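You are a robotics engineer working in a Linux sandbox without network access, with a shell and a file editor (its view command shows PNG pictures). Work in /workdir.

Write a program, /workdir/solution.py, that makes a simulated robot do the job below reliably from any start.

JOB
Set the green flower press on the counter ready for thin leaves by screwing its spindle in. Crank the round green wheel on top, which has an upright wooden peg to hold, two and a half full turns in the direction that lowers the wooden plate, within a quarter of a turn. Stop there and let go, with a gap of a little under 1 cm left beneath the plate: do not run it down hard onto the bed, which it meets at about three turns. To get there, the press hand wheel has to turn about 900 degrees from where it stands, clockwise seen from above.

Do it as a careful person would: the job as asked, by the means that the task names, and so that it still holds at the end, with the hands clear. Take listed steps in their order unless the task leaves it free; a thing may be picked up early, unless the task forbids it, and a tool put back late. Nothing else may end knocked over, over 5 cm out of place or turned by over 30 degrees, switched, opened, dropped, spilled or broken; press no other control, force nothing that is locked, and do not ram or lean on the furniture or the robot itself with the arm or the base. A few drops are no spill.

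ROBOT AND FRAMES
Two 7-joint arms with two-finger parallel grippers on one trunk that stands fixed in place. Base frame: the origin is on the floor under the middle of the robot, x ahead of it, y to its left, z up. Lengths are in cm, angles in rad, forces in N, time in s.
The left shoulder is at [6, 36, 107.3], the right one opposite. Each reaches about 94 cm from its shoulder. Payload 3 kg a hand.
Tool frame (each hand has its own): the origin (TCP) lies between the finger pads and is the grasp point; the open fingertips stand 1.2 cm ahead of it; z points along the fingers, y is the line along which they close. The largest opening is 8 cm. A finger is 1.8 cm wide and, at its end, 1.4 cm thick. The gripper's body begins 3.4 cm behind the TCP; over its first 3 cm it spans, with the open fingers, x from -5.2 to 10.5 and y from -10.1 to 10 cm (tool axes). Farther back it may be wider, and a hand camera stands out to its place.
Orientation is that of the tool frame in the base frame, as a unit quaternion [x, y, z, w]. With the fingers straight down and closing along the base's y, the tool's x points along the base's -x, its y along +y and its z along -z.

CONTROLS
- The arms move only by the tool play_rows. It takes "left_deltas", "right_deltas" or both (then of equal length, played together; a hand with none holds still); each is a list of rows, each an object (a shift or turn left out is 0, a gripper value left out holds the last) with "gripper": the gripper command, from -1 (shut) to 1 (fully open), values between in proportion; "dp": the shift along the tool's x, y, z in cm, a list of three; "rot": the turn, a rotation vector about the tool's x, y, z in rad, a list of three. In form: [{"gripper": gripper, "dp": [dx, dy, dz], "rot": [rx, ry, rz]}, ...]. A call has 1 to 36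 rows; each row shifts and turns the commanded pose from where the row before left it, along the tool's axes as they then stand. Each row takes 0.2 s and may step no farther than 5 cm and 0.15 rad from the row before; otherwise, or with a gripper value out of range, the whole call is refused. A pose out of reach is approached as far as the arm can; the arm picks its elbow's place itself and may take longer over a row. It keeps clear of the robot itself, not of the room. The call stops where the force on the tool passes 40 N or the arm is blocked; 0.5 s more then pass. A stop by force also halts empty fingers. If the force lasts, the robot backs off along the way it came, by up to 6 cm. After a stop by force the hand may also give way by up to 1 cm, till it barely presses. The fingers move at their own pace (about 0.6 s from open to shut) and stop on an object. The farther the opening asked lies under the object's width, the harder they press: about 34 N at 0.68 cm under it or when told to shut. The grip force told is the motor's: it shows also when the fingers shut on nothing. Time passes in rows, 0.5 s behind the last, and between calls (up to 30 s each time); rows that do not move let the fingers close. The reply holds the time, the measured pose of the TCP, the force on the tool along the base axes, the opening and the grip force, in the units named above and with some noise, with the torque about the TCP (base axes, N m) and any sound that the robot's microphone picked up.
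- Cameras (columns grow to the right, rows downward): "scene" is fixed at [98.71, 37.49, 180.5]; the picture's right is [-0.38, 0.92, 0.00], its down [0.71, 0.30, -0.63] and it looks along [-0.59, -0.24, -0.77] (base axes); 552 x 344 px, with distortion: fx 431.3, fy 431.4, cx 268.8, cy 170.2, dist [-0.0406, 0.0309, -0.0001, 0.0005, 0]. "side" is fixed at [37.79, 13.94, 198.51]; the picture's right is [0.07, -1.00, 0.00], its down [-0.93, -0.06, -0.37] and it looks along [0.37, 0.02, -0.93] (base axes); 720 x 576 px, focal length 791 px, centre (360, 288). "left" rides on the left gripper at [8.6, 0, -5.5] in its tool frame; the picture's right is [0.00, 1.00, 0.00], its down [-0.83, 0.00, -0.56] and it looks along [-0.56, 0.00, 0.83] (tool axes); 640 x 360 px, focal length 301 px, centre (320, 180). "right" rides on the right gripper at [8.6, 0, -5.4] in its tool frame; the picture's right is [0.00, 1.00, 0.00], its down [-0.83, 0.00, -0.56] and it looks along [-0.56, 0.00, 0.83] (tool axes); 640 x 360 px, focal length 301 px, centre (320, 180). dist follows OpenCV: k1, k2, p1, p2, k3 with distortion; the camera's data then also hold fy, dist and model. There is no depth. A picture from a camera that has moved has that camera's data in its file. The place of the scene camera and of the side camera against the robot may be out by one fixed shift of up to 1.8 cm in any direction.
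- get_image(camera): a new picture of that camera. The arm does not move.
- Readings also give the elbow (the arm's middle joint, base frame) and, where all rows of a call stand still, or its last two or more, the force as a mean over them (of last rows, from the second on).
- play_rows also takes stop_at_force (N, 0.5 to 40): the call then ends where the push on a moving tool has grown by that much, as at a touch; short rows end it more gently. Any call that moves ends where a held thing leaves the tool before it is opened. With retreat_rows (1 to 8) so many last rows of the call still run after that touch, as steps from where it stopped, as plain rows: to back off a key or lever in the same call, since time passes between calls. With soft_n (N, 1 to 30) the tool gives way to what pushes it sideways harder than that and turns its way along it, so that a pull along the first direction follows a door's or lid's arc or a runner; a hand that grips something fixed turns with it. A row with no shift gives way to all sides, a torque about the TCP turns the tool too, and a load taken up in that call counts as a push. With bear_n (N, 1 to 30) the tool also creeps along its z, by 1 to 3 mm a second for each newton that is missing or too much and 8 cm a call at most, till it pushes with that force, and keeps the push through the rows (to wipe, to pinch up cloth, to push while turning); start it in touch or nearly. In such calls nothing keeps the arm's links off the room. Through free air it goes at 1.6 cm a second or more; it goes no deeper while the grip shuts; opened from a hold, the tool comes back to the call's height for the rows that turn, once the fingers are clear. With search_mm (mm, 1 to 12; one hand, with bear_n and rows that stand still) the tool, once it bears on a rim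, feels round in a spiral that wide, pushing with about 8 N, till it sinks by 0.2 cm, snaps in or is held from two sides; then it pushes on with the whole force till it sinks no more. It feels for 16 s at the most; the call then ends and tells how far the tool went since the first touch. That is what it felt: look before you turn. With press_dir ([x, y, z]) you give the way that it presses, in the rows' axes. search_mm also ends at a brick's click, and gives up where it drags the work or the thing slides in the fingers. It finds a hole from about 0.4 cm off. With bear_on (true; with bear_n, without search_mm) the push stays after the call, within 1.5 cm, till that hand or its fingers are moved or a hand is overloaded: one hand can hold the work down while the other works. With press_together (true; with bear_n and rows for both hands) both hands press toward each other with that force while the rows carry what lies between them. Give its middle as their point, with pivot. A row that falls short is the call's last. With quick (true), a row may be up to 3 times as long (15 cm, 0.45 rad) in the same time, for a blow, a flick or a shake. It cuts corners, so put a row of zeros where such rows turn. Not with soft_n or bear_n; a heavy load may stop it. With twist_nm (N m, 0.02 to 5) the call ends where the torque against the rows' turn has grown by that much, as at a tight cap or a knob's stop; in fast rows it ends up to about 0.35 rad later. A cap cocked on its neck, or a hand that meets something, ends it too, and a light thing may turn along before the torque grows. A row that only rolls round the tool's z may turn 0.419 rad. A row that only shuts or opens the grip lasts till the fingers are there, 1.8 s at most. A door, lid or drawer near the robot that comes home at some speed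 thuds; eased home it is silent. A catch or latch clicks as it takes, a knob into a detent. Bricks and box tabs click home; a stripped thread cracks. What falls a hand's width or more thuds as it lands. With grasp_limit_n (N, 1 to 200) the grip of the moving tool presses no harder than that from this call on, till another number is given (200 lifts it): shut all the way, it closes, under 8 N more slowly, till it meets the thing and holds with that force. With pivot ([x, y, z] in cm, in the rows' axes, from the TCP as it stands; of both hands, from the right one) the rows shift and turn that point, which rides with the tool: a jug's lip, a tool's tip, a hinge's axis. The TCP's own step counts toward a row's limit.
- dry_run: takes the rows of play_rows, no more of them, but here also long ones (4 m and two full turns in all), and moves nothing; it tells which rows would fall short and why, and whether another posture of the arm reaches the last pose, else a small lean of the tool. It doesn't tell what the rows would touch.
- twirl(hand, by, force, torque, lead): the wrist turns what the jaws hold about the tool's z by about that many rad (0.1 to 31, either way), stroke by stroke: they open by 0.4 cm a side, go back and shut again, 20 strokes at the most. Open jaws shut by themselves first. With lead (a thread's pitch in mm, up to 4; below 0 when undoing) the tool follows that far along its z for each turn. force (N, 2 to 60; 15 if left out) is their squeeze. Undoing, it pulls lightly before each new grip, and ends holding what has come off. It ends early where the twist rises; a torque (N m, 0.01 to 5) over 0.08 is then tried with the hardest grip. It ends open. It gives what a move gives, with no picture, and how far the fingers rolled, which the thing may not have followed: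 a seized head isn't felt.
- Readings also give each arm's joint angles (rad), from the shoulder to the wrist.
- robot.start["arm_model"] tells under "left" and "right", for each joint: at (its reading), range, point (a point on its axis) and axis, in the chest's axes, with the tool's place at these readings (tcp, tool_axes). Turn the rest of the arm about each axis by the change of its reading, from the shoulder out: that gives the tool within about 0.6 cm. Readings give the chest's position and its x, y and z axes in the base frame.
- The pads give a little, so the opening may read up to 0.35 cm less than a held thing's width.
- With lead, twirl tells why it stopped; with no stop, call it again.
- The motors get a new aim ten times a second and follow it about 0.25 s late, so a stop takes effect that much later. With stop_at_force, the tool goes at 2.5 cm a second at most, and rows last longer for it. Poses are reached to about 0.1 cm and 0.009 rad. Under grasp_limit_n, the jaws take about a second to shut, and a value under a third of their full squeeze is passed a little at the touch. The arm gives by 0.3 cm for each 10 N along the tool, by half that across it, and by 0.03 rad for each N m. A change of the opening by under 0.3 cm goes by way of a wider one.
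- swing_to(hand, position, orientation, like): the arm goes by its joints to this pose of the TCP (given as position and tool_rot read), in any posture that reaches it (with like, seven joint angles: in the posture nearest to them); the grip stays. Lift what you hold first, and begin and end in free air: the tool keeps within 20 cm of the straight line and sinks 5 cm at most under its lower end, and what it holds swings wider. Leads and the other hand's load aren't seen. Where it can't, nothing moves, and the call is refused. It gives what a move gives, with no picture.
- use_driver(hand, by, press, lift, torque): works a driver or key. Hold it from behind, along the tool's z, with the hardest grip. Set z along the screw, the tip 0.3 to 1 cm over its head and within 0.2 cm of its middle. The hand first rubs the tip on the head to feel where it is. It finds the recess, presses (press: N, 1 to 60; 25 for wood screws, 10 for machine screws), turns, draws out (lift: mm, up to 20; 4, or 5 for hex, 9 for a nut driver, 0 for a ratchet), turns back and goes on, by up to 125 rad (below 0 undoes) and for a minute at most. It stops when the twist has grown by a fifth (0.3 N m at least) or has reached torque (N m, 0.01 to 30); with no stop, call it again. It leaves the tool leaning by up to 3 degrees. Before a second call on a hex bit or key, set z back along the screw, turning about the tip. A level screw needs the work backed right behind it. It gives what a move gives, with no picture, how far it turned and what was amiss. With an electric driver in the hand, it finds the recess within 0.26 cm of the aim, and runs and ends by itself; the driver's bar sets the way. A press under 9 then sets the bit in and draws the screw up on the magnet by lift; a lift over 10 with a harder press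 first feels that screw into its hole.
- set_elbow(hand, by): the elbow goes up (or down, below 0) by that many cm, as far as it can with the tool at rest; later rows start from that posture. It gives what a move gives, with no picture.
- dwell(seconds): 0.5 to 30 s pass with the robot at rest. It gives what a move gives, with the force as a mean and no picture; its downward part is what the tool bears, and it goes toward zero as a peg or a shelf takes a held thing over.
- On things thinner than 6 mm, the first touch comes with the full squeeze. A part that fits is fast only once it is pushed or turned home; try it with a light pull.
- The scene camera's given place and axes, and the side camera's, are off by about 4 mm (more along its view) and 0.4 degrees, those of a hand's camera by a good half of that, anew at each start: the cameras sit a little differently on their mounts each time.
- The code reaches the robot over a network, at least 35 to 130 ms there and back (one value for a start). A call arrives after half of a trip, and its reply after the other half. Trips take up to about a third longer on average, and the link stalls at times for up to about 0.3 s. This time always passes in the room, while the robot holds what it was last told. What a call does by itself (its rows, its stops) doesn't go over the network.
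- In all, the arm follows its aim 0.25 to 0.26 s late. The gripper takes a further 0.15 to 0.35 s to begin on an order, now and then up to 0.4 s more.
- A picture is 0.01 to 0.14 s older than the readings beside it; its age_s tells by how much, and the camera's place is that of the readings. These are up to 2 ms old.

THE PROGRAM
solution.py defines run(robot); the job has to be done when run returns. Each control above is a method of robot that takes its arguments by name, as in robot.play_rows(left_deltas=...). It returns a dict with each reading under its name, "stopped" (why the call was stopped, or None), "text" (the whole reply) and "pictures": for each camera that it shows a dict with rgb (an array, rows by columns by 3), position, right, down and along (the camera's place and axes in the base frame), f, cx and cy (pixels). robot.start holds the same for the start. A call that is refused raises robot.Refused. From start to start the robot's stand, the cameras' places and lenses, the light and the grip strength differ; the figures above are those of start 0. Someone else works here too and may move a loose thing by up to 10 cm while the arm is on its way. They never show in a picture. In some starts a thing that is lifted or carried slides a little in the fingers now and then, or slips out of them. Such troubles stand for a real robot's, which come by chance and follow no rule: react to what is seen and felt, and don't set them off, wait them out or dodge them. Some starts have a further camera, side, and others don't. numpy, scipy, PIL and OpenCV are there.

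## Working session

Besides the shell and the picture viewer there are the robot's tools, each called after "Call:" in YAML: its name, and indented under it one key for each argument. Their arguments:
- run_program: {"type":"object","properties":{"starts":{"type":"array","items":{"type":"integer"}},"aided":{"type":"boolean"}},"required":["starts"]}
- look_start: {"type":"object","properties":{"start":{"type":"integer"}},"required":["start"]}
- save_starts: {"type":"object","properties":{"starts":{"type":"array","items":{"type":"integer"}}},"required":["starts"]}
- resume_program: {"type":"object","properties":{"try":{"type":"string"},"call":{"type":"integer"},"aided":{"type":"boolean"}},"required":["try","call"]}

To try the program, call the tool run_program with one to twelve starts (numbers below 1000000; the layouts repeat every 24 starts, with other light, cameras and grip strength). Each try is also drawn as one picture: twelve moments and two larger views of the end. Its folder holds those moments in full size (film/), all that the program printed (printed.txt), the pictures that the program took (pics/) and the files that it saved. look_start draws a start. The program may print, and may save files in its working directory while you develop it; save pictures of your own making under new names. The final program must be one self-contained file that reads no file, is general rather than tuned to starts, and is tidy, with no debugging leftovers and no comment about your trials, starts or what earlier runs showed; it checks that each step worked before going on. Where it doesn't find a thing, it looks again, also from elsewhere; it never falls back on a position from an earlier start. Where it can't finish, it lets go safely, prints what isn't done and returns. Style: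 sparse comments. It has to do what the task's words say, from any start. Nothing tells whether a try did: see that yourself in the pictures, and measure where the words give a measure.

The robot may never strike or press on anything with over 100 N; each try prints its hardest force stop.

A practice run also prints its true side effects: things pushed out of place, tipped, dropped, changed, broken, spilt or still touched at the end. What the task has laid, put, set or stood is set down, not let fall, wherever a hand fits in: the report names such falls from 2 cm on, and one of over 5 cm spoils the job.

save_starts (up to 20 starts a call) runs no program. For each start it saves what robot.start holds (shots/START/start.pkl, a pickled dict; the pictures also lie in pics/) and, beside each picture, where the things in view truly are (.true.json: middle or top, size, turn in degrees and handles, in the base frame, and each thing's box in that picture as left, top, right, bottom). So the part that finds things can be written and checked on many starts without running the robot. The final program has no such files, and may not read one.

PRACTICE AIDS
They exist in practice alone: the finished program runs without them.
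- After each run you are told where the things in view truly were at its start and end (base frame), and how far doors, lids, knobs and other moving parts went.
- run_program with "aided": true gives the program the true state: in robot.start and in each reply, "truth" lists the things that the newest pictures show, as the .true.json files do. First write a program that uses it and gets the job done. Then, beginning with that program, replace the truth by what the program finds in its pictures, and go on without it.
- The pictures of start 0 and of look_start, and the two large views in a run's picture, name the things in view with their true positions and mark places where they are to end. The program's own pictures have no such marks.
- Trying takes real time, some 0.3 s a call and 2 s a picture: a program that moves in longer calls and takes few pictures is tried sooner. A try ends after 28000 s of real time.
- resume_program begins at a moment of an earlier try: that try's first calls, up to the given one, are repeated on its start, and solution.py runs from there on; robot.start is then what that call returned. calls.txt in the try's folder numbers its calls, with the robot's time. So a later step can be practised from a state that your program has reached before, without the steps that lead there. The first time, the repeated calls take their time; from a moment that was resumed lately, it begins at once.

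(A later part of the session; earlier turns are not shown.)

View /workdir/m_left.png

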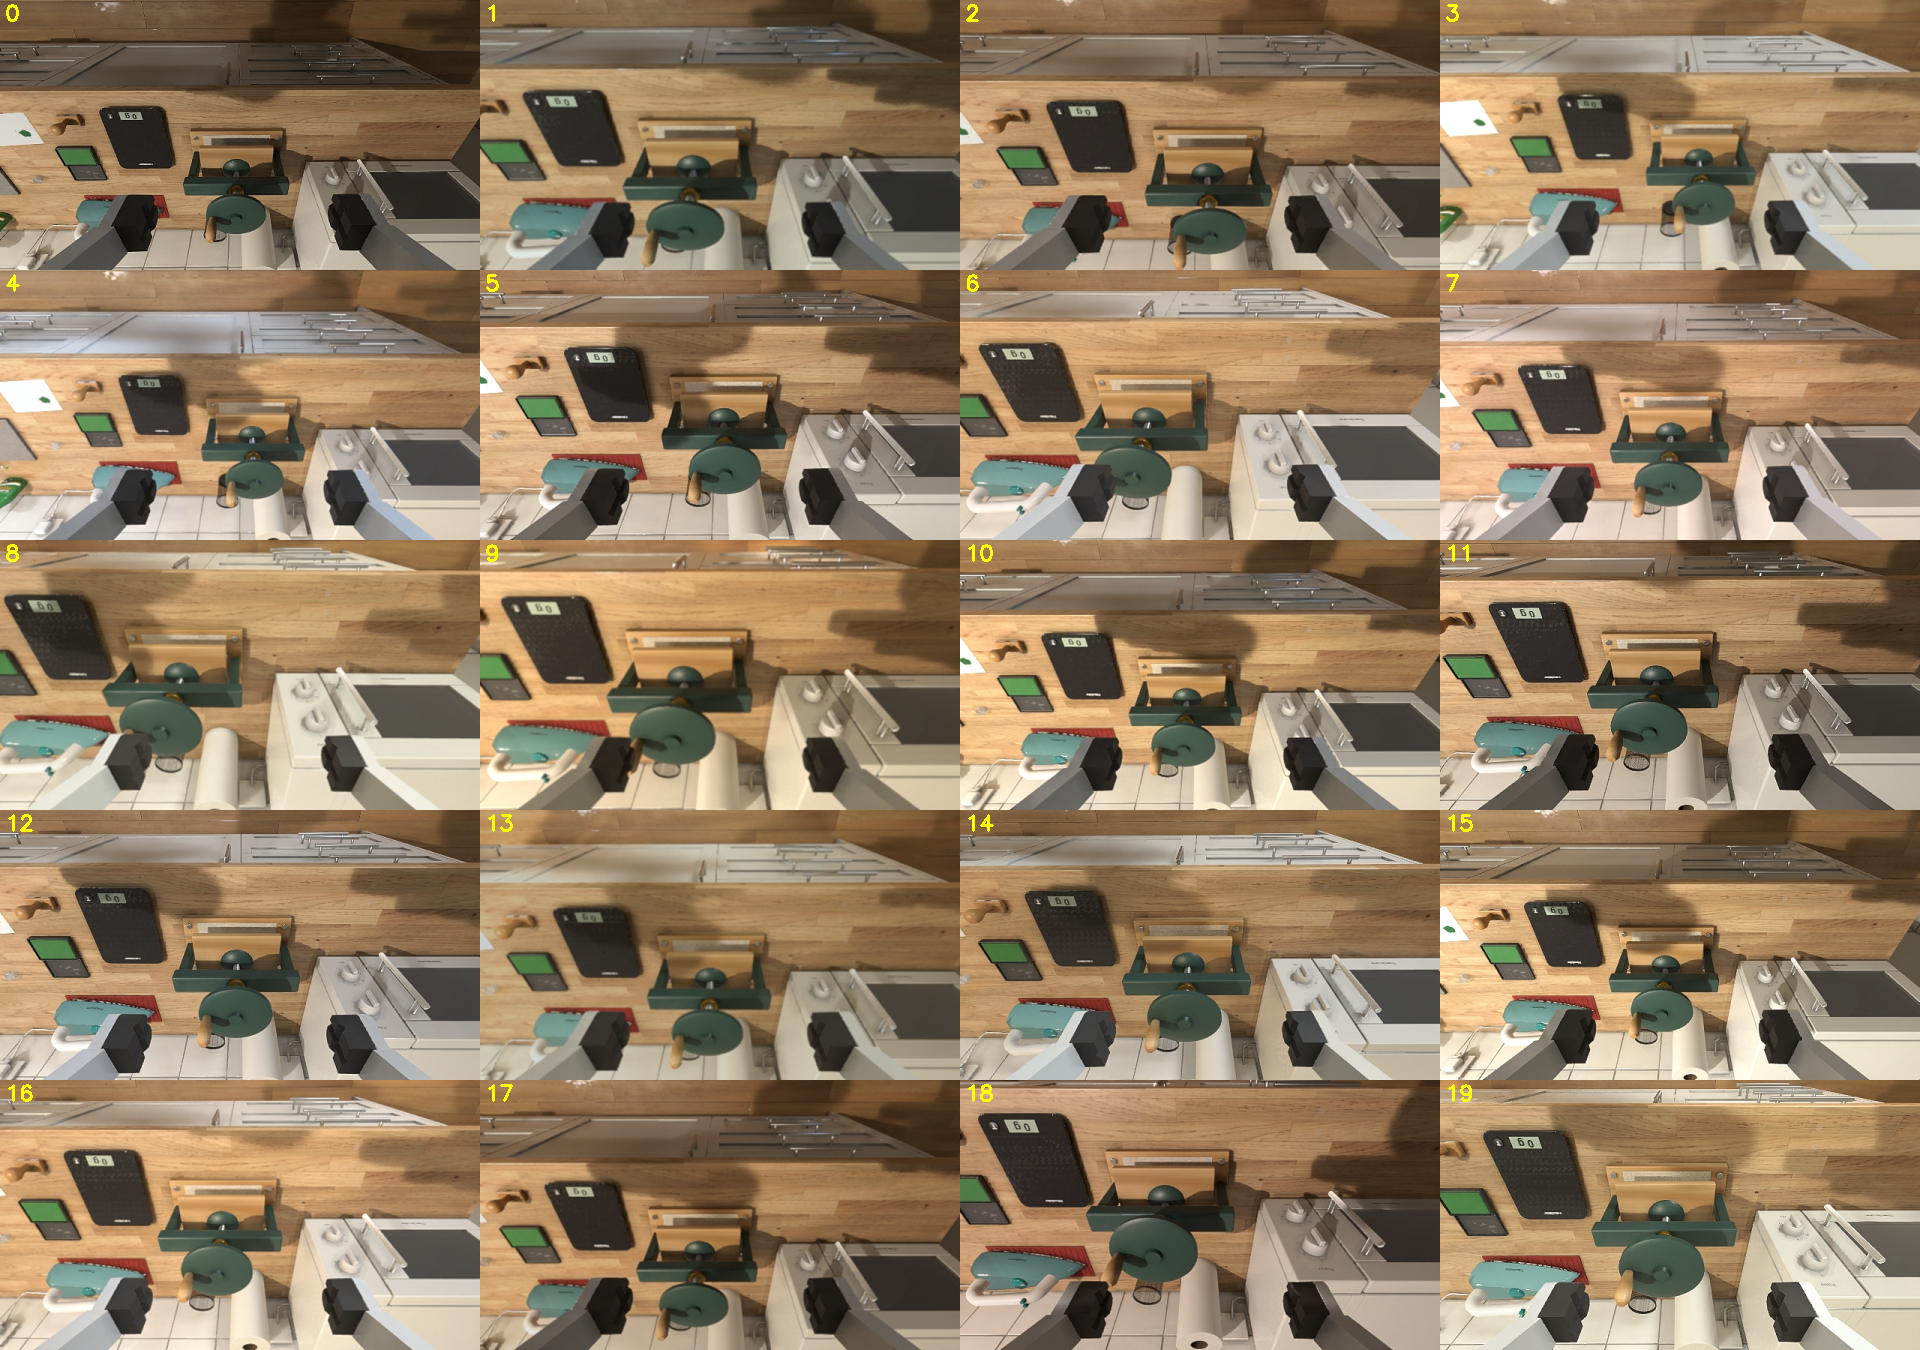

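```bash
cd /workdir; mkdir -p dev; cat > dev/common.py <<'E'
import numpy as np, pickle
from scipy.spatial.transform import Rotation as Rot

def tool_rot(lean, yaw=0.0):
    return Rot.from_euler('z', yaw) * Rot.from_euler('y', -lean) * Rot.from_quat([0,1,0,0])

class Arm:
    def __init__(s, robot, hand='left'):
        s.robot, s.hand = robot, hand
        s.last = robot.start
        s.sync()
    def sync(s):
        s.p = np.array(s.last[s.hand+'_position'], float)
        s.R = Rot.from_quat(s.last[s.hand+'_tool_rot'])
    def rows(s, poses, grip=None):
        p, R, out = s.p, s.R, []
        for q, Q in poses:
            row = {'dp': R.inv().apply(q-p).tolist(), 'rot': (R.inv()*Q).as_rotvec().tolist()}
            if grip is not None: row['gripper'] = grip
            out.append(row); p, R = q, Q
        return out
    def line(s, q, Q, step=3.0, turn=0.12):
        q = np.array(q, float)
        rv = (s.R.inv()*Q).as_rotvec()
        n = int(max(1, np.ceil(np.linalg.norm(q-s.p)/step), np.ceil(np.linalg.norm(rv)/turn)))
        return [(s.p+(q-s.p)*k/n, s.R*Rot.from_rotvec(rv*k/n)) for k in range(1, n+1)]
    def play(s, poses, grip=None, **kw):
        for i in range(0, len(poses), 36):
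            ch = poses[i:i+36]
            s.last = s.robot.play_rows(**{s.hand+'_deltas': s.rows(ch, grip)}, **kw)
            s.p, s.R = ch[-1]
            if s.last['stopped']:
                s.sync(); break
        return s.last
    def move(s, q, Q, grip=None, step=3.0, **kw):
        return s.play(s.line(q, Q, step), grip, **kw)
    def dry(s, poses):
        return s.robot.dry_run(**{s.hand+'_deltas': s.rows(poses)})
E
cat dev/common.py > solution.py; cat >> solution.py <<'E'

def run(robot):
    w = [t for t in robot.start['truth'] if t['name']=='press hand wheel'][0]
    c = np.array(w['pivot']); peg = np.array(w['handles'][0])
    a = Arm(robot)
    shots = []
    views = [((-18,0,22),0,0), ((-12,0,17),0,0), ((-10,-6,14),0.3,0.0), ((-10,8,14),0.3,-0.6), ((-8,-12,14),0.3,0.6), ((-14,-5,8),0.8,0.0), ((-16,0,1),0.9,0.0), ((-14,-5,12),0.4,0.0)]
    for off, lean, yaw in views:
        r = a.move(c+off, tool_rot(lean, yaw))
        print(off, 'cmd', a.p, r['text'], list(r['pictures']))
        g = robot.get_image(camera='left')
        shots.append(g['pictures']['left'])
    print(g['text'])
    for lean in (0, 0.2, 0.4):
        poses = [(c+np.array([5.2*np.cos(t), 5.2*np.sin(t), 4.2]), tool_rot(lean)) for t in np.linspace(-np.pi/2, -2.5*np.pi, 13)]
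        print(lean, a.dry(poses))
    pickle.dump(shots, open('shots_a.pkl','wb'))
E
```

```text
(no output)
```

Call:
run_program:
  starts: [1]
  aided: true

```text
start 1: the program ran to its end; ended at 14 s after 19 calls; force stops 0; side effects: none; picture: runs/002_start1/film.png
truly, at the start (base frame, cm): press hand wheel middle [73.0, 19.6, 114.5], turned to 0.0 degrees (shut 0.0, open 1092.0); microwave power dial middle [75.1, 47.6, 110.4], turned to 180.0 degrees (shut 0.0, open 180.0); press platen middle [73.0, 20.0, 99.0], slid to 0.0 (shut 0.0, open 4.8)
truly, at the end (base frame, cm): press hand wheel middle [73.0, 19.6, 114.5], turned to 0.0 degrees (shut 0.0, open 1092.0); press platen middle [73.0, 20.0, 99.0], slid to 0.0 (shut 0.0, open 4.8); microwave power dial middle [75.1, 47.6, 110.4], turned to 180.0 degrees (shut 0.0, open 180.0); letter scale middle [68.0, -9.0, 91.9], turned -90.0 degrees; microwave timer dial middle [75.1, 47.6, 100.7], turned to 0.0 degrees (shut 0.0, open 300.0)
truly, parts that move: press hand wheel turns from 0 (shut) to 1092 (open) degrees: 0 at the start, 0 to 0 on the way, 0 at the end; microwave power dial turns from 0 (shut) to 180 (open) degrees: 180 at the start, 180 to 180 on the way, 180 at the end; press platen slides from 0 (shut) to 48 (open) mm: 0 at the start, 0 to 0 on the way, 0 at the end; microwave timer dial turns from 0 (shut) to 300 (open) degrees: 0 at the start, 0 to 0 on the way, 0 at the end; letter scale tare button slides from 0 (shut) to 2 (open) mm: -0 at the start, -0 to -0 on the way, -0 at the end
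', 'axis': [1.0, 0.0, 0.0], 'pivot': [76.4, 47.6, 110.4], 'now': 180.0, 'shut_open': [0.0, 180.0]}, {'name': 'letter scale', 'centre': [68.0, -9.0, 91.9], 'size': [17.0, 22.0, 1.8], 'yaw': -90.0, 'tilt': 0, 'foot_top_z': [91.0, 92.8]}, {'name': 'microwave timer dial', 'centre': [75.1, 47.6, 100.7], 'handles': [[75.0, 47.6, 100.7]], 'moves': 'turns', 'axis': [1.0, 0.0, 0.0], 'pivot': [76.4, 47.6, 100.7], 'now': 0.0, 'shut_open': [0.0, 300.0]}], 'pictures': {}}
0.2 {'stopped': None, 'text': 'every row is in reach', 'every row is in reach': '', 'truth': [{'name': 'press hand wheel', 'centre': [73.0, 19.6, 114.5], 'handles': [[73.0, 14.8, 119.2]], 'moves': 'turns', 'axis': [0.0, 0.0, -1.0], 'pivot': [73.0, 20.0, 115.0], 'now': 0.0, 'shut_open': [0.0, 1092.0]}, {'name': 'press platen', 'centre': [73.0, 20.0, 99.0], 'moves': 'slides', 'axis': [0.0, 0.0, -1.0], 'now': 0.0, 'shut_open': [0.0, 4.8]}, {'name': 'microwave power dial', 'centre': [75.1, 47.6, 110.4], 'handles': [[75.0, 47.6, 110.4]], 'moves': 'turns', 'axis': [1.0, 0.0, 0.0], 'pivot': [76.4, 47.6, 110.4], 'now': 180.0, 'shut_open': [0.0, 180.0]}, {'name': 'letter scale', 'centre': [68.0, -9.0, 91.9], 'size': [17.0, 22.0, 1.8], 'yaw': -90.0, 'tilt': 0, 'foot_top_z': [91.0, 92.8]}, {'name': 'microwave timer dial', 'centre': [75.1, 47.6, 100.7], 'handles': [[75.0, 47.6, 100.7]], 'moves': 'turns', 'axis': [1.0, 0.0, 0.0], 'pivot': [76.4, 47.6, 100.7], 'now': 0.0, 'shut_open': [0.0, 300.0]}], 'pictures': {}}
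0.4 {'stopped': None, 'text': 'every row is in reach', 'every row is in reach': '', 'truth': [{'name': 'press hand wheel', 'centre': [73.0, 19.6, 114.5], 'handles': [[73.0, 14.8, 119.2]], 'moves': 'turns', 'axis': [0.0, 0.0, -1.0], 'pivot': [73.0, 20.0, 115.0], 'now': 0.0, 'shut_open': [0.0, 1092.0]}, {'name': 'press platen', 'centre': [73.0, 20.0, 99.0], 'moves': 'slides', 'axis': [0.0, 0.0, -1.0], 'now': 0.0, 'shut_open': [0.0, 4.8]}, {'name': 'microwave power dial', 'centre': [75.1, 47.6, 110.4], 'handles': [[75.0, 47.6, 110.4]], 'moves': 'turns', 'axis': [1.0, 0.0, 0.0], 'pivot': [76.4, 47.6, 110.4], 'now': 180.0, 'shut_open': [0.0, 180.0]}, {'name': 'letter scale', 'centre': [68.0, -9.0, 91.9], 'size': [17.0, 22.0, 1.8], 'yaw': -90.0, 'tilt': 0, 'foot_top_z': [91.0, 92.8]}, {'name': 'microwave timer dial', 'centre': [75.1, 47.6, 100.7], 'handles': [[75.0, 47.6, 100.7]], 'moves': 'turns', 'axis': [1.0, 0.0, 0.0], 'pivot': [76.4, 47.6, 100.7], 'now': 0.0, 'shut_open': [0.0, 300.0]}], 'pictures': {}}
```

```bash
cd /workdir; ls -R runs/002_start1; cat runs/002_start1/calls.txt | cut -c1-200; cut -c1-300 runs/002_start1/printed.txt | grep -v right_ | grep -v chest | head -120
```

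```text
runs/002_start1:
calls.txt
film
film.png
pics
printed.txt
shots_a.pkl
solution.py

runs/002_start1/film:
00_0s.png
01_0s.png
02_6s.png
03_6s.png
04_6s.png
05_6s.png
06_12s.png
07_12s.png
08_12s.png
09_12s.png
10_14s.png
11_14s.png

runs/002_start1/pics:
000_left.json
000_left.png
000_right.json
000_right.png
000_scene.json
000_scene.png
000_side.json
000_side.png
002_left.json
002_left.png
004_left.json
004_left.png
006_left.json
006_left.png
009_left.json
009_left.png
011_left.json
011_left.png
013_left.json
013_left.png
016_left.json
016_left.png
018_left.json
018_left.png
1 1.4 s play_rows
2 1.5 s get_image
3 2.7 s play_rows
4 2.8 s get_image
5 4.1 s play_rows
6 4.1 s get_image
7 5.9 s play_rows
8 6.0 s get_image
9 8.7 s play_rows
10 8.8 s get_image
11 10.8 s play_rows
12 10.8 s get_image
13 12.0 s play_rows
14 12.1 s get_image
15 13.7 s play_rows
16 13.8 s get_image
17 13.9 s dry_run
18 14.0 s dry_run
19 14.1 s dry_run
(-18, 0, 22) cmd [ 55.  20. 137.] t: 1.4
left_position: [55.02, 20.04, 136.91]
left_tool_rot: [0.0, 1.0, 0.001, 0.0]
left_force: [-0.9, 0.1, -0.2]
left_moment: [0.03, -0.03, 0.0]
left_gripper_width: 8.0
left_finger_force: 0.0
left_joint angles: [0.14, 0.0, 0.175, 1.285, -0.002, 1.857, 0.314]
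left_elbow: [13.84, 33.49, 138.94]
left joints allow a turn about the tool's z of: [3.84, -1.745]
(-12, 0, 17) cmd [ 61.  20. 132.] t: 2.7
left_position: [61.0, 19.96, 132.02]
left_tool_rot: [0.0, 1.0, 0.0, 0.0]
left_force: [-1.1, -0.3, 0.7]
left_moment: [0.01, -0.05, -0.01]
left_gripper_width: 8.0
left_finger_force: 0.0
left_joint angles: [0.136, 0.133, 0.168, 1.255, -0.023, 1.756, 0.297]
left_elbow: [17.87, 33.07, 137.44]
left joints allow a turn about the tool's z of: [3.84, -1.745]
(-10, -6, 14) cmd [ 63.  14. 129.] t: 4.1
left_position: [63.07, 13.92, 128.9]
left_tool_rot: [0.002, 0.989, 0.001, 0.149]
left_force: [-0.7, 0.2, -0.2]
left_moment: [-0.01, -0.02, 0.04]
left_gripper_width: 8.0
left_finger_force: 0.0
left_joint angles: [0.194, 0.009, 0.211, 1.583, -0.126, 1.276, 0.422]
left_elbow: [13.89, 32.95, 138.77]
left joints allow a turn about the tool's z of: [4.014, -1.571]
(-10, 8, 14) cmd [ 63.  28. 129.] t: 5.9
left_position: [62.96, 28.07, 128.9]
left_tool_rot: [0.293, 0.944, -0.043, 0.146]
left_force: [0.0, 0.2, 0.3]
left_moment: [0.01, 0.01, 0.02]
left_gripper_width: 8.0
left_finger_force: 0.0
left_joint angles: [0.075, -0.106, 0.016, 1.717, 0.154, 1.265, -0.536]
left_elbow: [10.75, 35.39, 139.48]
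left joints allow a turn about the tool's z of: [3.142, -2.618]
(-8, -12, 14) cmd [ 65.   8. 129.] t: 8.7
left_position: [65.05, 7.98, 128.98]
left_tool_rot: [-0.294, 0.944, 0.044, 0.144]
left_force: [0.3, -0.4, 0.1]
left_moment: [0.0, 0.03, -0.01]
left_gripper_width: 8.0
left_finger_force: 0.1
left_joint angles: [0.333, 0.276, 0.246, 1.199, -0.342, 1.553, 1.155]
left_elbow: [20.83, 28.81, 135.4]
left joints allow a turn about the tool's z of: [4.887, -0.873]
(-14, -5, 8) cmd [ 59.  15. 123.] t: 10.8
left_position: [59.18, 15.15, 122.94]
left_tool_rot: [0.002, 0.921, -0.001, 0.39]
left_force: [-0.2, 0.4, 0.1]
left_moment: [-0.02, -0.02, -0.01]
left_gripper_width: 8.0
left_finger_force: 0.0
left_joint angles: [0.244, -0.311, 0.14, 2.271, -0.529, 0.478, 0.775]
left_elbow: [3.94, 35.3, 139.9]
left joints allow a turn about the tool's z of: [4.712, -2.443]
(-16, 0, 1) cmd [ 57.  20. 116.] t: 12.0
left_position: [57.13, 20.01, 116.1]
left_tool_rot: [0.001, 0.899, 0.0, 0.438]
left_force: [0.5, -0.4, -0.4]
left_moment: [-0.04, 0.01, 0.01]
left_gripper_width: 8.0
left_finger_force: 0.0
left_joint angles: [0.005, -0.368, 0.22, 2.515, -0.862, 0.152, 1.047]
left_elbow: [2.05, 34.32, 139.8]
left joints allow a turn about the tool's z of: [4.887, -2.618]
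(-14, -5, 12) cmd [ 59.  15. 127.] t: 13.7
left_position: [59.03, 14.94, 127.06]
left_tool_rot: [0.0, 0.98, -0.002, 0.199]
left_force: [-0.9, 0.0, -0.5]
left_moment: [-0.04, 0.03, 0.0]
left_gripper_width: 8.0
left_finger_force: 0.0
left_joint angles: [0.398, -0.185, 0.023, 1.887, -0.171, 1.079, 0.473]
left_elbow: [7.61, 34.78, 139.73]
left joints allow a turn about the tool's z of: [4.189, -1.571]
taken
0 {'stopped': None, 'text': 'left hand would fall short: row 10, 11 (row 10: the arm is stretched; short by 1.9 cm and 0.0 rad; another posture of the arm reaches the last pose)', 'left hand would fall short': 'row 10, 11 (row 10: the arm is stretched; short by 1.9 cm and 0.0 rad; another posture of
0.2 {'stopped': None, 'text': 'every row is in reach', 'every row is in reach': '', 'truth': [{'name': 'press hand wheel', 'centre': [73.0, 19.6, 114.5], 'handles': [[73.0, 14.8, 119.2]], 'moves': 'turns', 'axis': [0.0, 0.0, -1.0], 'pivot': [73.0, 20.0, 115.0], 'now': 0.0, 'shut_open': [0.0, 1092.0]
0.4 {'stopped': None, 'text': 'every row is in reach', 'every row is in reach': '', 'truth': [{'name': 'press hand wheel', 'centre': [73.0, 19.6, 114.5], 'handles': [[73.0, 14.8, 119.2]], 'moves': 'turns', 'axis': [0.0, 0.0, -1.0], 'pivot': [73.0, 20.0, 115.0], 'now': 0.0, 'shut_open': [0.0, 1092.0]
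```

View /workdir/runs/002_start1/film.png

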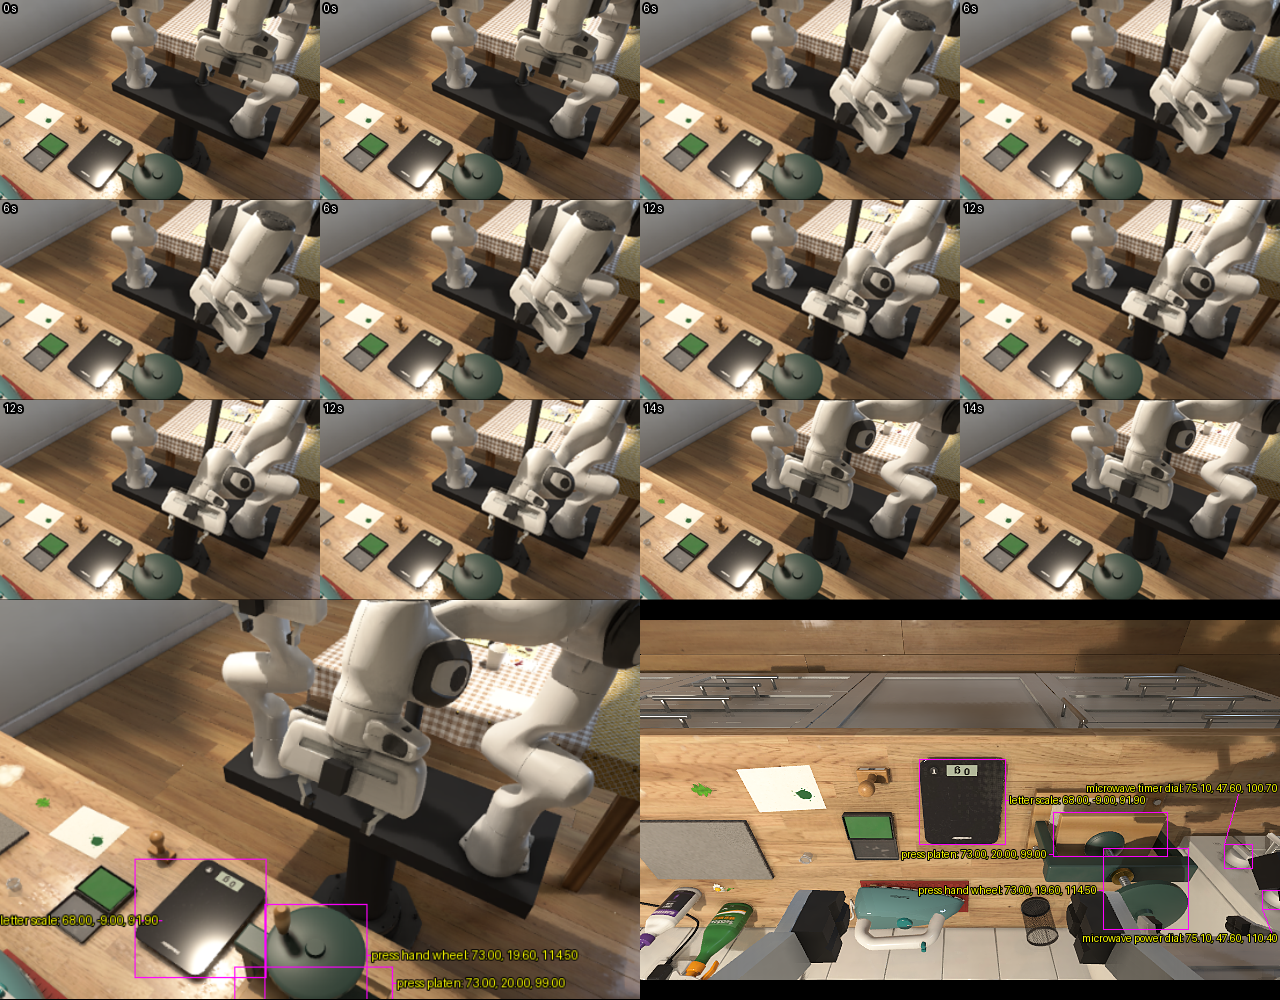

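```bash
cd /workdir; python3 - <<'E'
import pickle, numpy as np, cv2
s=pickle.load(open('runs/002_start1/shots_a.pkl','rb'))
ims=[p['rgb'][:,:,::-1] for p in s]
cv2.imwrite('m_a.png',np.vstack([np.hstack(ims[r*2:r*2+2]) for r in range(4)]))
print({k:v for k,v in s[0].items() if k!='rgb'})
E
```

```text
{'position': array([ 46.46,  20.11, 142.45]), 'right': array([ 8.e-04,  1.e+00, -4.e-04]), 'down': array([ 8.262e-01, -4.000e-04,  5.635e-01]), 'along': array([ 5.635e-01, -8.000e-04, -8.262e-01]), 'f': 301.0, 'cx': 320.0, 'cy': 180.0, 'age_s': 0.021}
```

View /workdir/m_a.png

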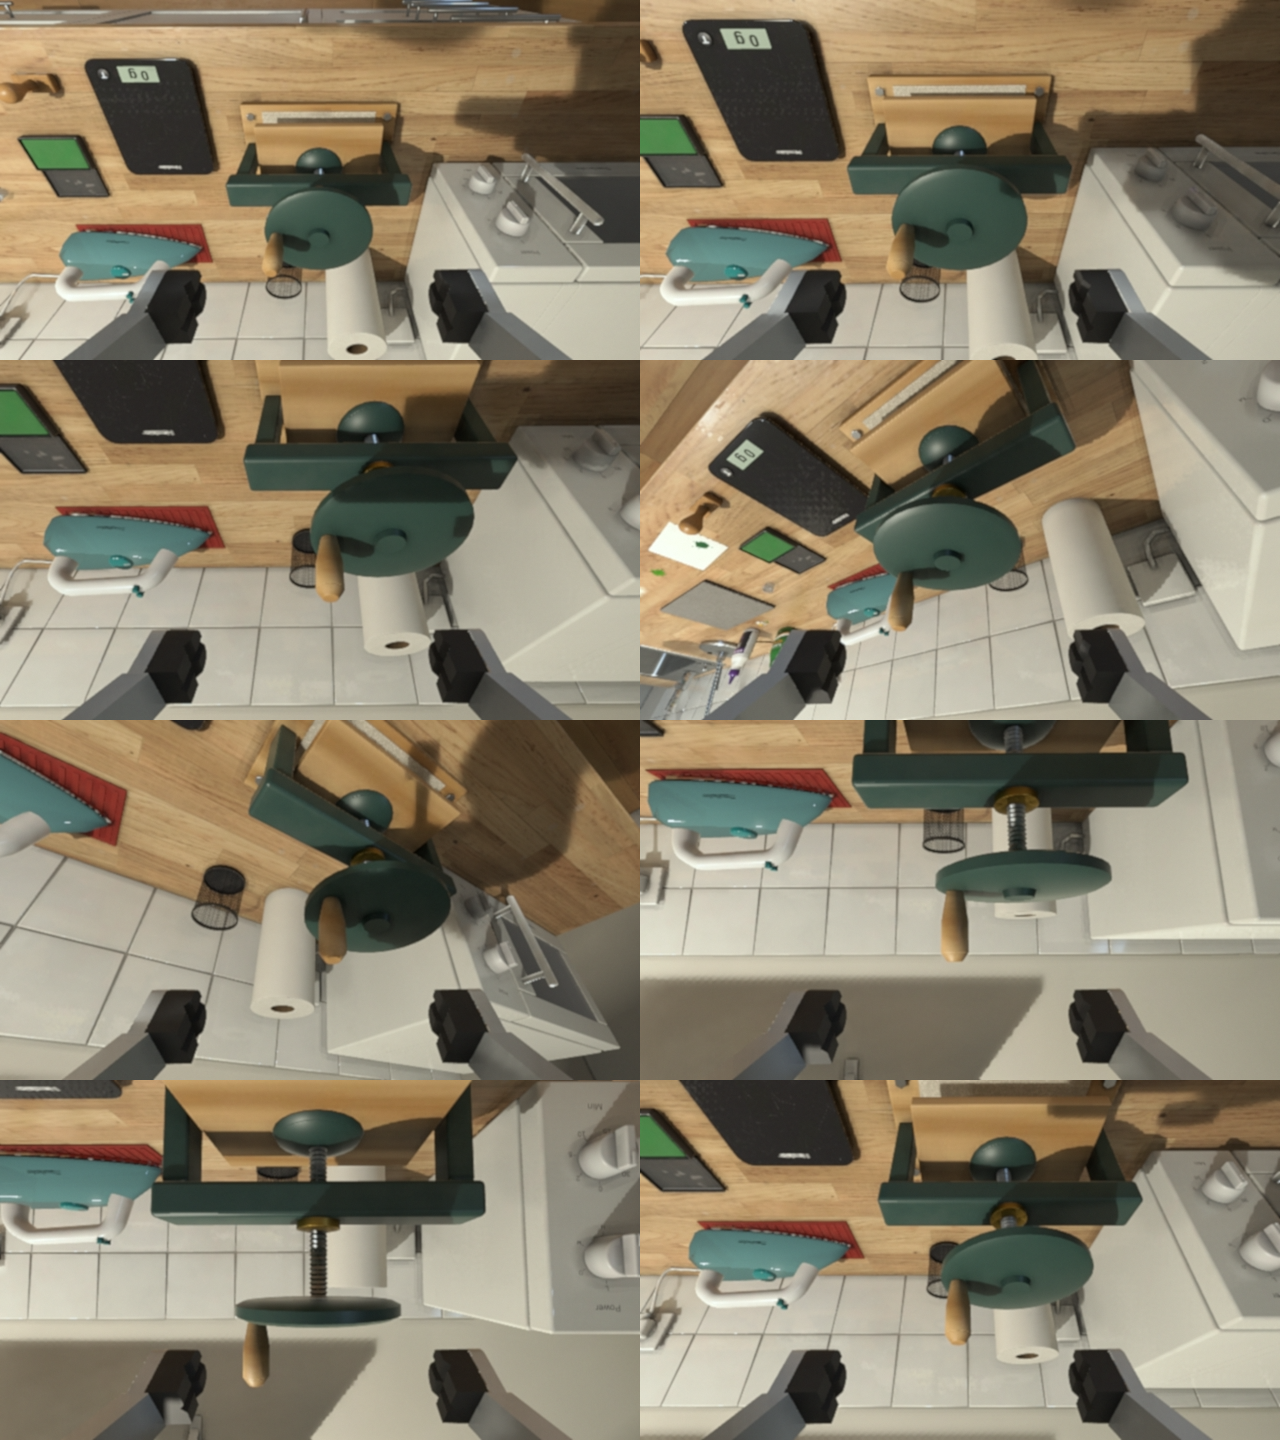

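```bash
cd /workdir; cat > dev/ov.py <<'E'
import pickle, numpy as np, cv2
def proj(cam,P):
    d=np.asarray(P,float)-cam['position']
    z=d@cam['along']
    return np.stack([cam['cx']+cam['f']*(d@cam['right'])/z, cam['cy']+cam['f']*(d@cam['down'])/z],-1)
def circ(c,r,z,n=90):
    t=np.linspace(0,2*np.pi,n)
    return np.stack([c[0]+r*np.cos(t),c[1]+r*np.sin(t),np.full(n,z)],-1)
def crop(cam,centre,curves,half=(110,90),k=3):
    u=proj(cam,centre); x0=int(u[0]-half[0]); y0=int(u[1]-half[1])
    M=np.array([[k,0,-k*x0+(k-1)/2],[0,k,-k*y0+(k-1)/2]],float)
    im=cv2.warpAffine(np.ascontiguousarray(cam['rgb'][:,:,::-1]),M,(2*half[0]*k,2*half[1]*k),flags=cv2.INTER_CUBIC)
    for cv,col in curves:
        q=(proj(cam,cv)-0.5)@M[:,:2].T+M[:,2]
        for a in q: cv2.circle(im,(int(round(a[0])),int(round(a[1]))),1,col,-1)
    return im
E
python3 - <<'E'
import sys; sys.path.insert(0,'dev')
from ov import *
s=pickle.load(open('runs/002_start1/shots_a.pkl','rb'))
c=(73,20); p=(73,14.8)
cur=[(circ(c,7,116.2,60),(0,0,255)),(circ(c,7,115,60),(255,255,0)),(circ(p,0.9,116.2,16),(0,255,255)),(circ(p,1.1,120.2,16),(0,255,255)),(circ(p,0.6,122.2,16),(0,255,255))]
ims=[crop(s[i],(73,20,117),cur) for i in (1,2,4,5,6,7)]
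cv2.imwrite('m_b.png',np.vstack([np.hstack(ims[r*2:r*2+2]) for r in range(3)]))
E
```

```text
(no output)
```

View /workdir/m_b.png

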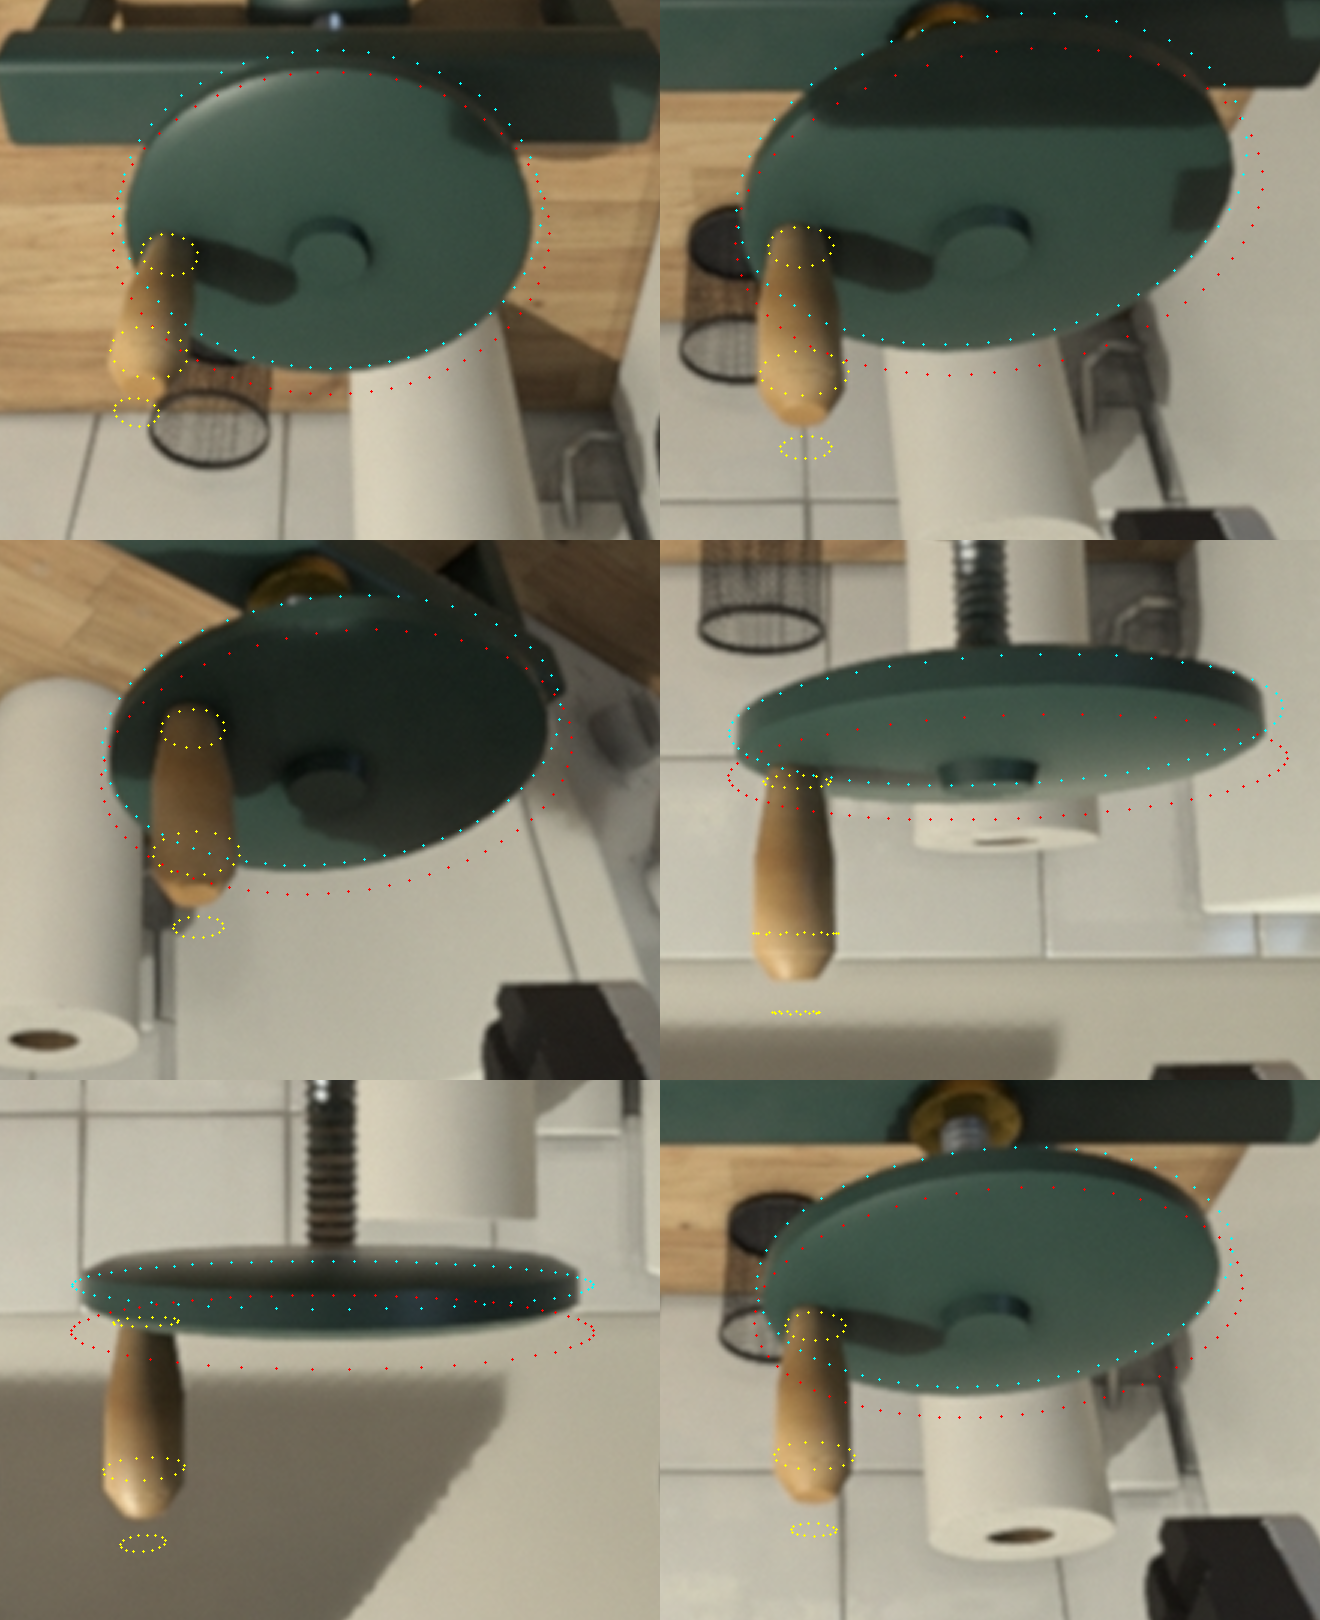

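```bash
cd /workdir; cat dev/common.py > solution.py; cat >> solution.py <<'E'

def wheel(r):
    w = [t for t in r.get('truth',[]) if t['name']=='press hand wheel']
    return w[0] if w else None

def run(robot):
    w = wheel(robot.start)
    c = np.array(w['pivot']); peg = np.array(w['handles'][0])
    a = Arm(robot)
    Q = tool_rot(0.3, -0.15)
    zt = Q.apply([0,0,1])
    a.move(peg-9*zt, Q, grip=0.4)
    a.move(peg, Q, step=1.5, stop_at_force=10)
    print(a.last['text'])
    r = a.play([(a.p,a.R)]*3, grip=-1, grasp_limit_n=15)
    print(r['text'])
    robot.get_image(camera='left')
    th0 = -np.pi/2
    def at(phi):
        return np.array([c[0]+5.2*np.cos(th0-phi), c[1]+5.2*np.sin(th0-phi), peg[2]-1.58*phi/2/np.pi])
    d = np.radians(10)
    for k in range(30):
        r = a.play([(at(d*(3*k+j)), Q) for j in (1,2,3)], stop_at_force=25)
        phi = d*(3*k+3)
        F = np.array(r['left_force']); th = th0-phi
        rad = np.array([np.cos(th), np.sin(th), 0]); tan = np.array([np.sin(th), -np.cos(th), 0])
        w = wheel(r)
        print(round(np.degrees(phi)), 'err', np.round(np.array(r['left_position'])-at(phi),2), 'F rad/tan/z', round(F@rad,1), round(F@tan,1), F[2], 'M', r['left_moment'], 'w', r['left_gripper_width'], r['left_finger_force'], r['stopped'], w and (w['now'], w['handles']))
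        if r['stopped'] or np.linalg.norm(F) > 25: print(r['text']); break
        if k%6==5: robot.get_image(camera='left')
    a.play([(a.p,a.R)]*3, grip=0.4)
    a.move(a.p-9*zt, Q)
    robot.get_image(camera='left')
E
```

```text
(no output)
```

Call:
run_program:
  starts: [1]
  aided: true

```text
start 1: the program ran to its end; ended at 30 s after 17 calls; force stops 0; side effects: none; picture: runs/003_start1/film.png
truly, at the start (base frame, cm): press hand wheel middle [73.0, 19.6, 114.5], turned to 0.0 degrees (shut 0.0, open 1092.0); microwave power dial middle [75.1, 47.6, 110.4], turned to 180.0 degrees (shut 0.0, open 180.0); press platen middle [73.0, 20.0, 99.0], slid to 0.0 (shut 0.0, open 4.8)
truly, at the end (base frame, cm): press hand wheel middle [73.3, 20.1, 113.4], turned to 244.2 degrees (shut 0.0, open 1092.0); press platen middle [73.0, 20.0, 97.9], slid to 1.09 (shut 0.0, open 4.8); microwave power dial middle [75.1, 47.6, 110.4], turned to 180.0 degrees (shut 0.0, open 180.0); microwave timer dial middle [75.1, 47.6, 100.7], turned to 0.0 degrees (shut 0.0, open 300.0); kitchen roll middle [104.0, 27.0, 102.5], turned -90.0 degrees; brush pot middle [104.0, 12.0, 95.9], turned -90.0 degrees
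truly, parts that move: press hand wheel turns from 0 (shut) to 1092 (open) degrees: 0 at the start, 0 to 244.2 on the way, 244.2 at the end; microwave power dial turns from 0 (shut) to 180 (open) degrees: 180 at the start, 180 to 180 on the way, 180 at the end; press platen slides from 0 (shut) to 48 (open) mm: 0 at the start, 0 to 10.9 on the way, 10.9 at the end; microwave timer dial turns from 0 (shut) to 300 (open) degrees: 0 at the start, 0 to 0 on the way, 0 at the end; letter scale tare button slides from 0 (shut) to 2 (open) mm: -0 at the start, -0 to -0 on the way, -0 at the end
 8.0
right_finger_force: 0.0
right_joint angles: [0.504, -0.237, 0.124, 1.473, 0.033, 1.901, 0.637]
right_elbow: [5.6, -34.77, 139.82]
left joints allow a turn about the tool's z of: [4.014, -1.92]
chest position: [0.0, -0.01, 107.3]
chest axes: [[1.0, 0.0, 0.0], [0.0, 1.0, 0.0], [0.0, 0.0, 1.0]]
30 err [ 0.05 -0.15 -0.03] F rad/tan/z 2.3 -4.7 1.3 M [0.04, 0.05, -0.09] w 2.21 13.6 None (25.0, [[70.8, 15.3, 119.1]])
60 err [-0.2  -0.68 -0.04] F rad/tan/z 8.6 -6.5 0.0 M [0.02, -0.05, -0.12] w 2.21 13.4 None (49.5, [[69.0, 16.6, 119.0]])
90 err [-0.41 -0.55 -0.02] F rad/tan/z 15.9 -6.7 0.8 M [0.06, -0.07, -0.15] w 2.21 13.7 None (83.5, [[67.8, 19.4, 118.8]])
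120 err [-0.09 -0.22 -0.01] F rad/tan/z 3.9 -5.6 0.1 M [0.11, -0.08, -0.06] w 2.18 13.6 None (117.5, [[68.4, 22.4, 118.7]])
150 err [-0.12 -0.21  0.01] F rad/tan/z -0.9 -7.0 -0.1 M [-0.04, 0.04, -0.17] w 2.16 13.6 None (146.5, [[70.1, 24.3, 118.5]])
180 err [-0.16 -0.08  0.02] F rad/tan/z -3.5 -4.2 -0.2 M [0.0, 0.03, -0.07] w 2.16 13.5 None (174.8, [[72.5, 25.2, 118.4]])
210 err [-0.1   0.24  0.02] F rad/tan/z -0.3 -6.5 0.0 M [-0.12, 0.09, -0.11] w 2.15 13.6 None (200.6, [[74.8, 24.9, 118.3]])
240 err [0.22 0.93 0.02] F rad/tan/z 10.4 -8.3 1.2 M [-0.02, 0.03, -0.19] w 2.15 12.7 None (224.6, [[76.7, 23.7, 118.2]])
270 err [0.94 2.04 0.06] F rad/tan/z 4.9 0.9 -1.0 M [0.04, -0.02, -0.04] w 1.97 12.8 stopped in row 3 (left hand): the force on the tool changed by as much as was asked; the commanded pose now lies on the row's line, as far along as the tool got (244.2, [[77.7, 22.2, 118.1]])
t: 26.6
left_position: [79.14, 22.04, 118.08]
left_tool_rot: [0.074, 0.986, -0.006, 0.15]
left_force: [4.9, -0.9, -1.0]
left_moment: [0.04, -0.02, -0.04]
left_gripper_width: 1.97
left_finger_force: 12.8
left_joint angles: [0.113, 0.433, 0.108, 1.283, -0.079, 1.127, 0.077]
left_elbow: [26.3, 32.68, 132.6]
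right_position: [40.03, -9.35, 139.54]
right_tool_rot: [0.001, 1.0, 0.002, 0.0]
right_force: [0.3, -0.2, -1.1]
right_moment: [-0.03, 0.01, 0.01]
right_gripper_width: 8.0
right_finger_force: 0.1
right_joint angles: [0.504, -0.236, 0.126, 1.473, 0.033, 1.901, 0.637]
right_elbow: [5.6, -34.77, 139.82]
left joints allow a turn about the tool's z of: [3.84, -2.094]
chest position: [0.04, -0.01, 107.3]
chest axes: [[1.0, 0.0, -0.0004], [0.0, 1.0, 0.0], [0.0004, 0.0, 1.0]]
stopped in row 3 (left hand): the force on the tool changed by as much as was asked; the commanded pose now lies on the row's line, as far along as the tool got
```

```bash
cd /workdir; cat dev/common.py > solution.py; cat >> solution.py <<'E'

def wheel(r):
    w = [t for t in r.get('truth',[]) if t['name']=='press hand wheel']
    return w[0] if w else None

def run(robot):
    w = wheel(robot.start)
    c = np.array(w['pivot']); peg = np.array(w['handles'][0])
    head = np.arctan2(c[1]-36, c[0]-6)
    if c[1] > 22:
        c = c + [0.25,-0.25,0]; peg = peg + [0.25,-0.25,0]
    a = Arm(robot)
    L = 0.3; S = np.pi/2
    Q = tool_rot(L, head+S/2)
    zt = Q.apply([0,0,1])
    a.move(peg-9*zt, Q, grip=0.2)
    a.move(peg, Q, step=1.5, stop_at_force=10)
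    th0 = -np.pi/2
    def at(phi):
        return np.array([c[0]+5.2*np.cos(th0-phi), c[1]+5.2*np.sin(th0-phi), peg[2]-1.6*phi/2/np.pi])
    def rep(tag, r, phi):
        F = np.array(r['left_force']); th = th0-phi
        rad = np.array([np.cos(th), np.sin(th), 0]); tan = np.array([np.sin(th), -np.cos(th), 0])
        w = wheel(r)
        print(tag, round(np.degrees(phi)), 'err', np.round(np.array(r['left_position'])-at(phi),2), 'F r/t/z', round(F@rad,1), round(F@tan,1), F[2], 'M', r['left_moment'], 'w', r['left_gripper_width'], r['left_finger_force'], r['stopped'], w and w['now'], r['left_joint angles'][3:])
    shots = []
    for k in range(10):
        r = a.play([(a.p,a.R)]*3, grip=-1, grasp_limit_n=30)
        rep('grip', r, k*S)
        n = 16
        poses = [(at((k+j/n)*S), tool_rot(L, head+S/2-S*j/n)) for j in range(1,n+1)]
        r = a.play(poses[:8], stop_at_force=30)
        rep(' mid', r, (k+.5)*S)
        if r['stopped']: break
        r = a.play(poses[8:], stop_at_force=30)
        rep(' end', r, (k+1)*S)
        if r['stopped']: break
        r = a.play([(a.p,a.R)]*3, grip=0.2)
        rep(' opn', r, (k+1)*S)
        if k < 9:
            a.play([(a.p, tool_rot(L, head-S/2+S*j/12)) for j in range(1,13)])
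            if k < 4: shots.append(robot.get_image(camera='left')['pictures']['left'])
    a.play([(a.p,a.R)]*3, grip=0.4)
    a.move(a.p-9*a.R.apply([0,0,1]), a.R)
    shots.append(robot.get_image(camera='left')['pictures']['left'])
    pickle.dump(shots, open('shots_b.pkl','wb'))
E
```

```text
(no output)
```

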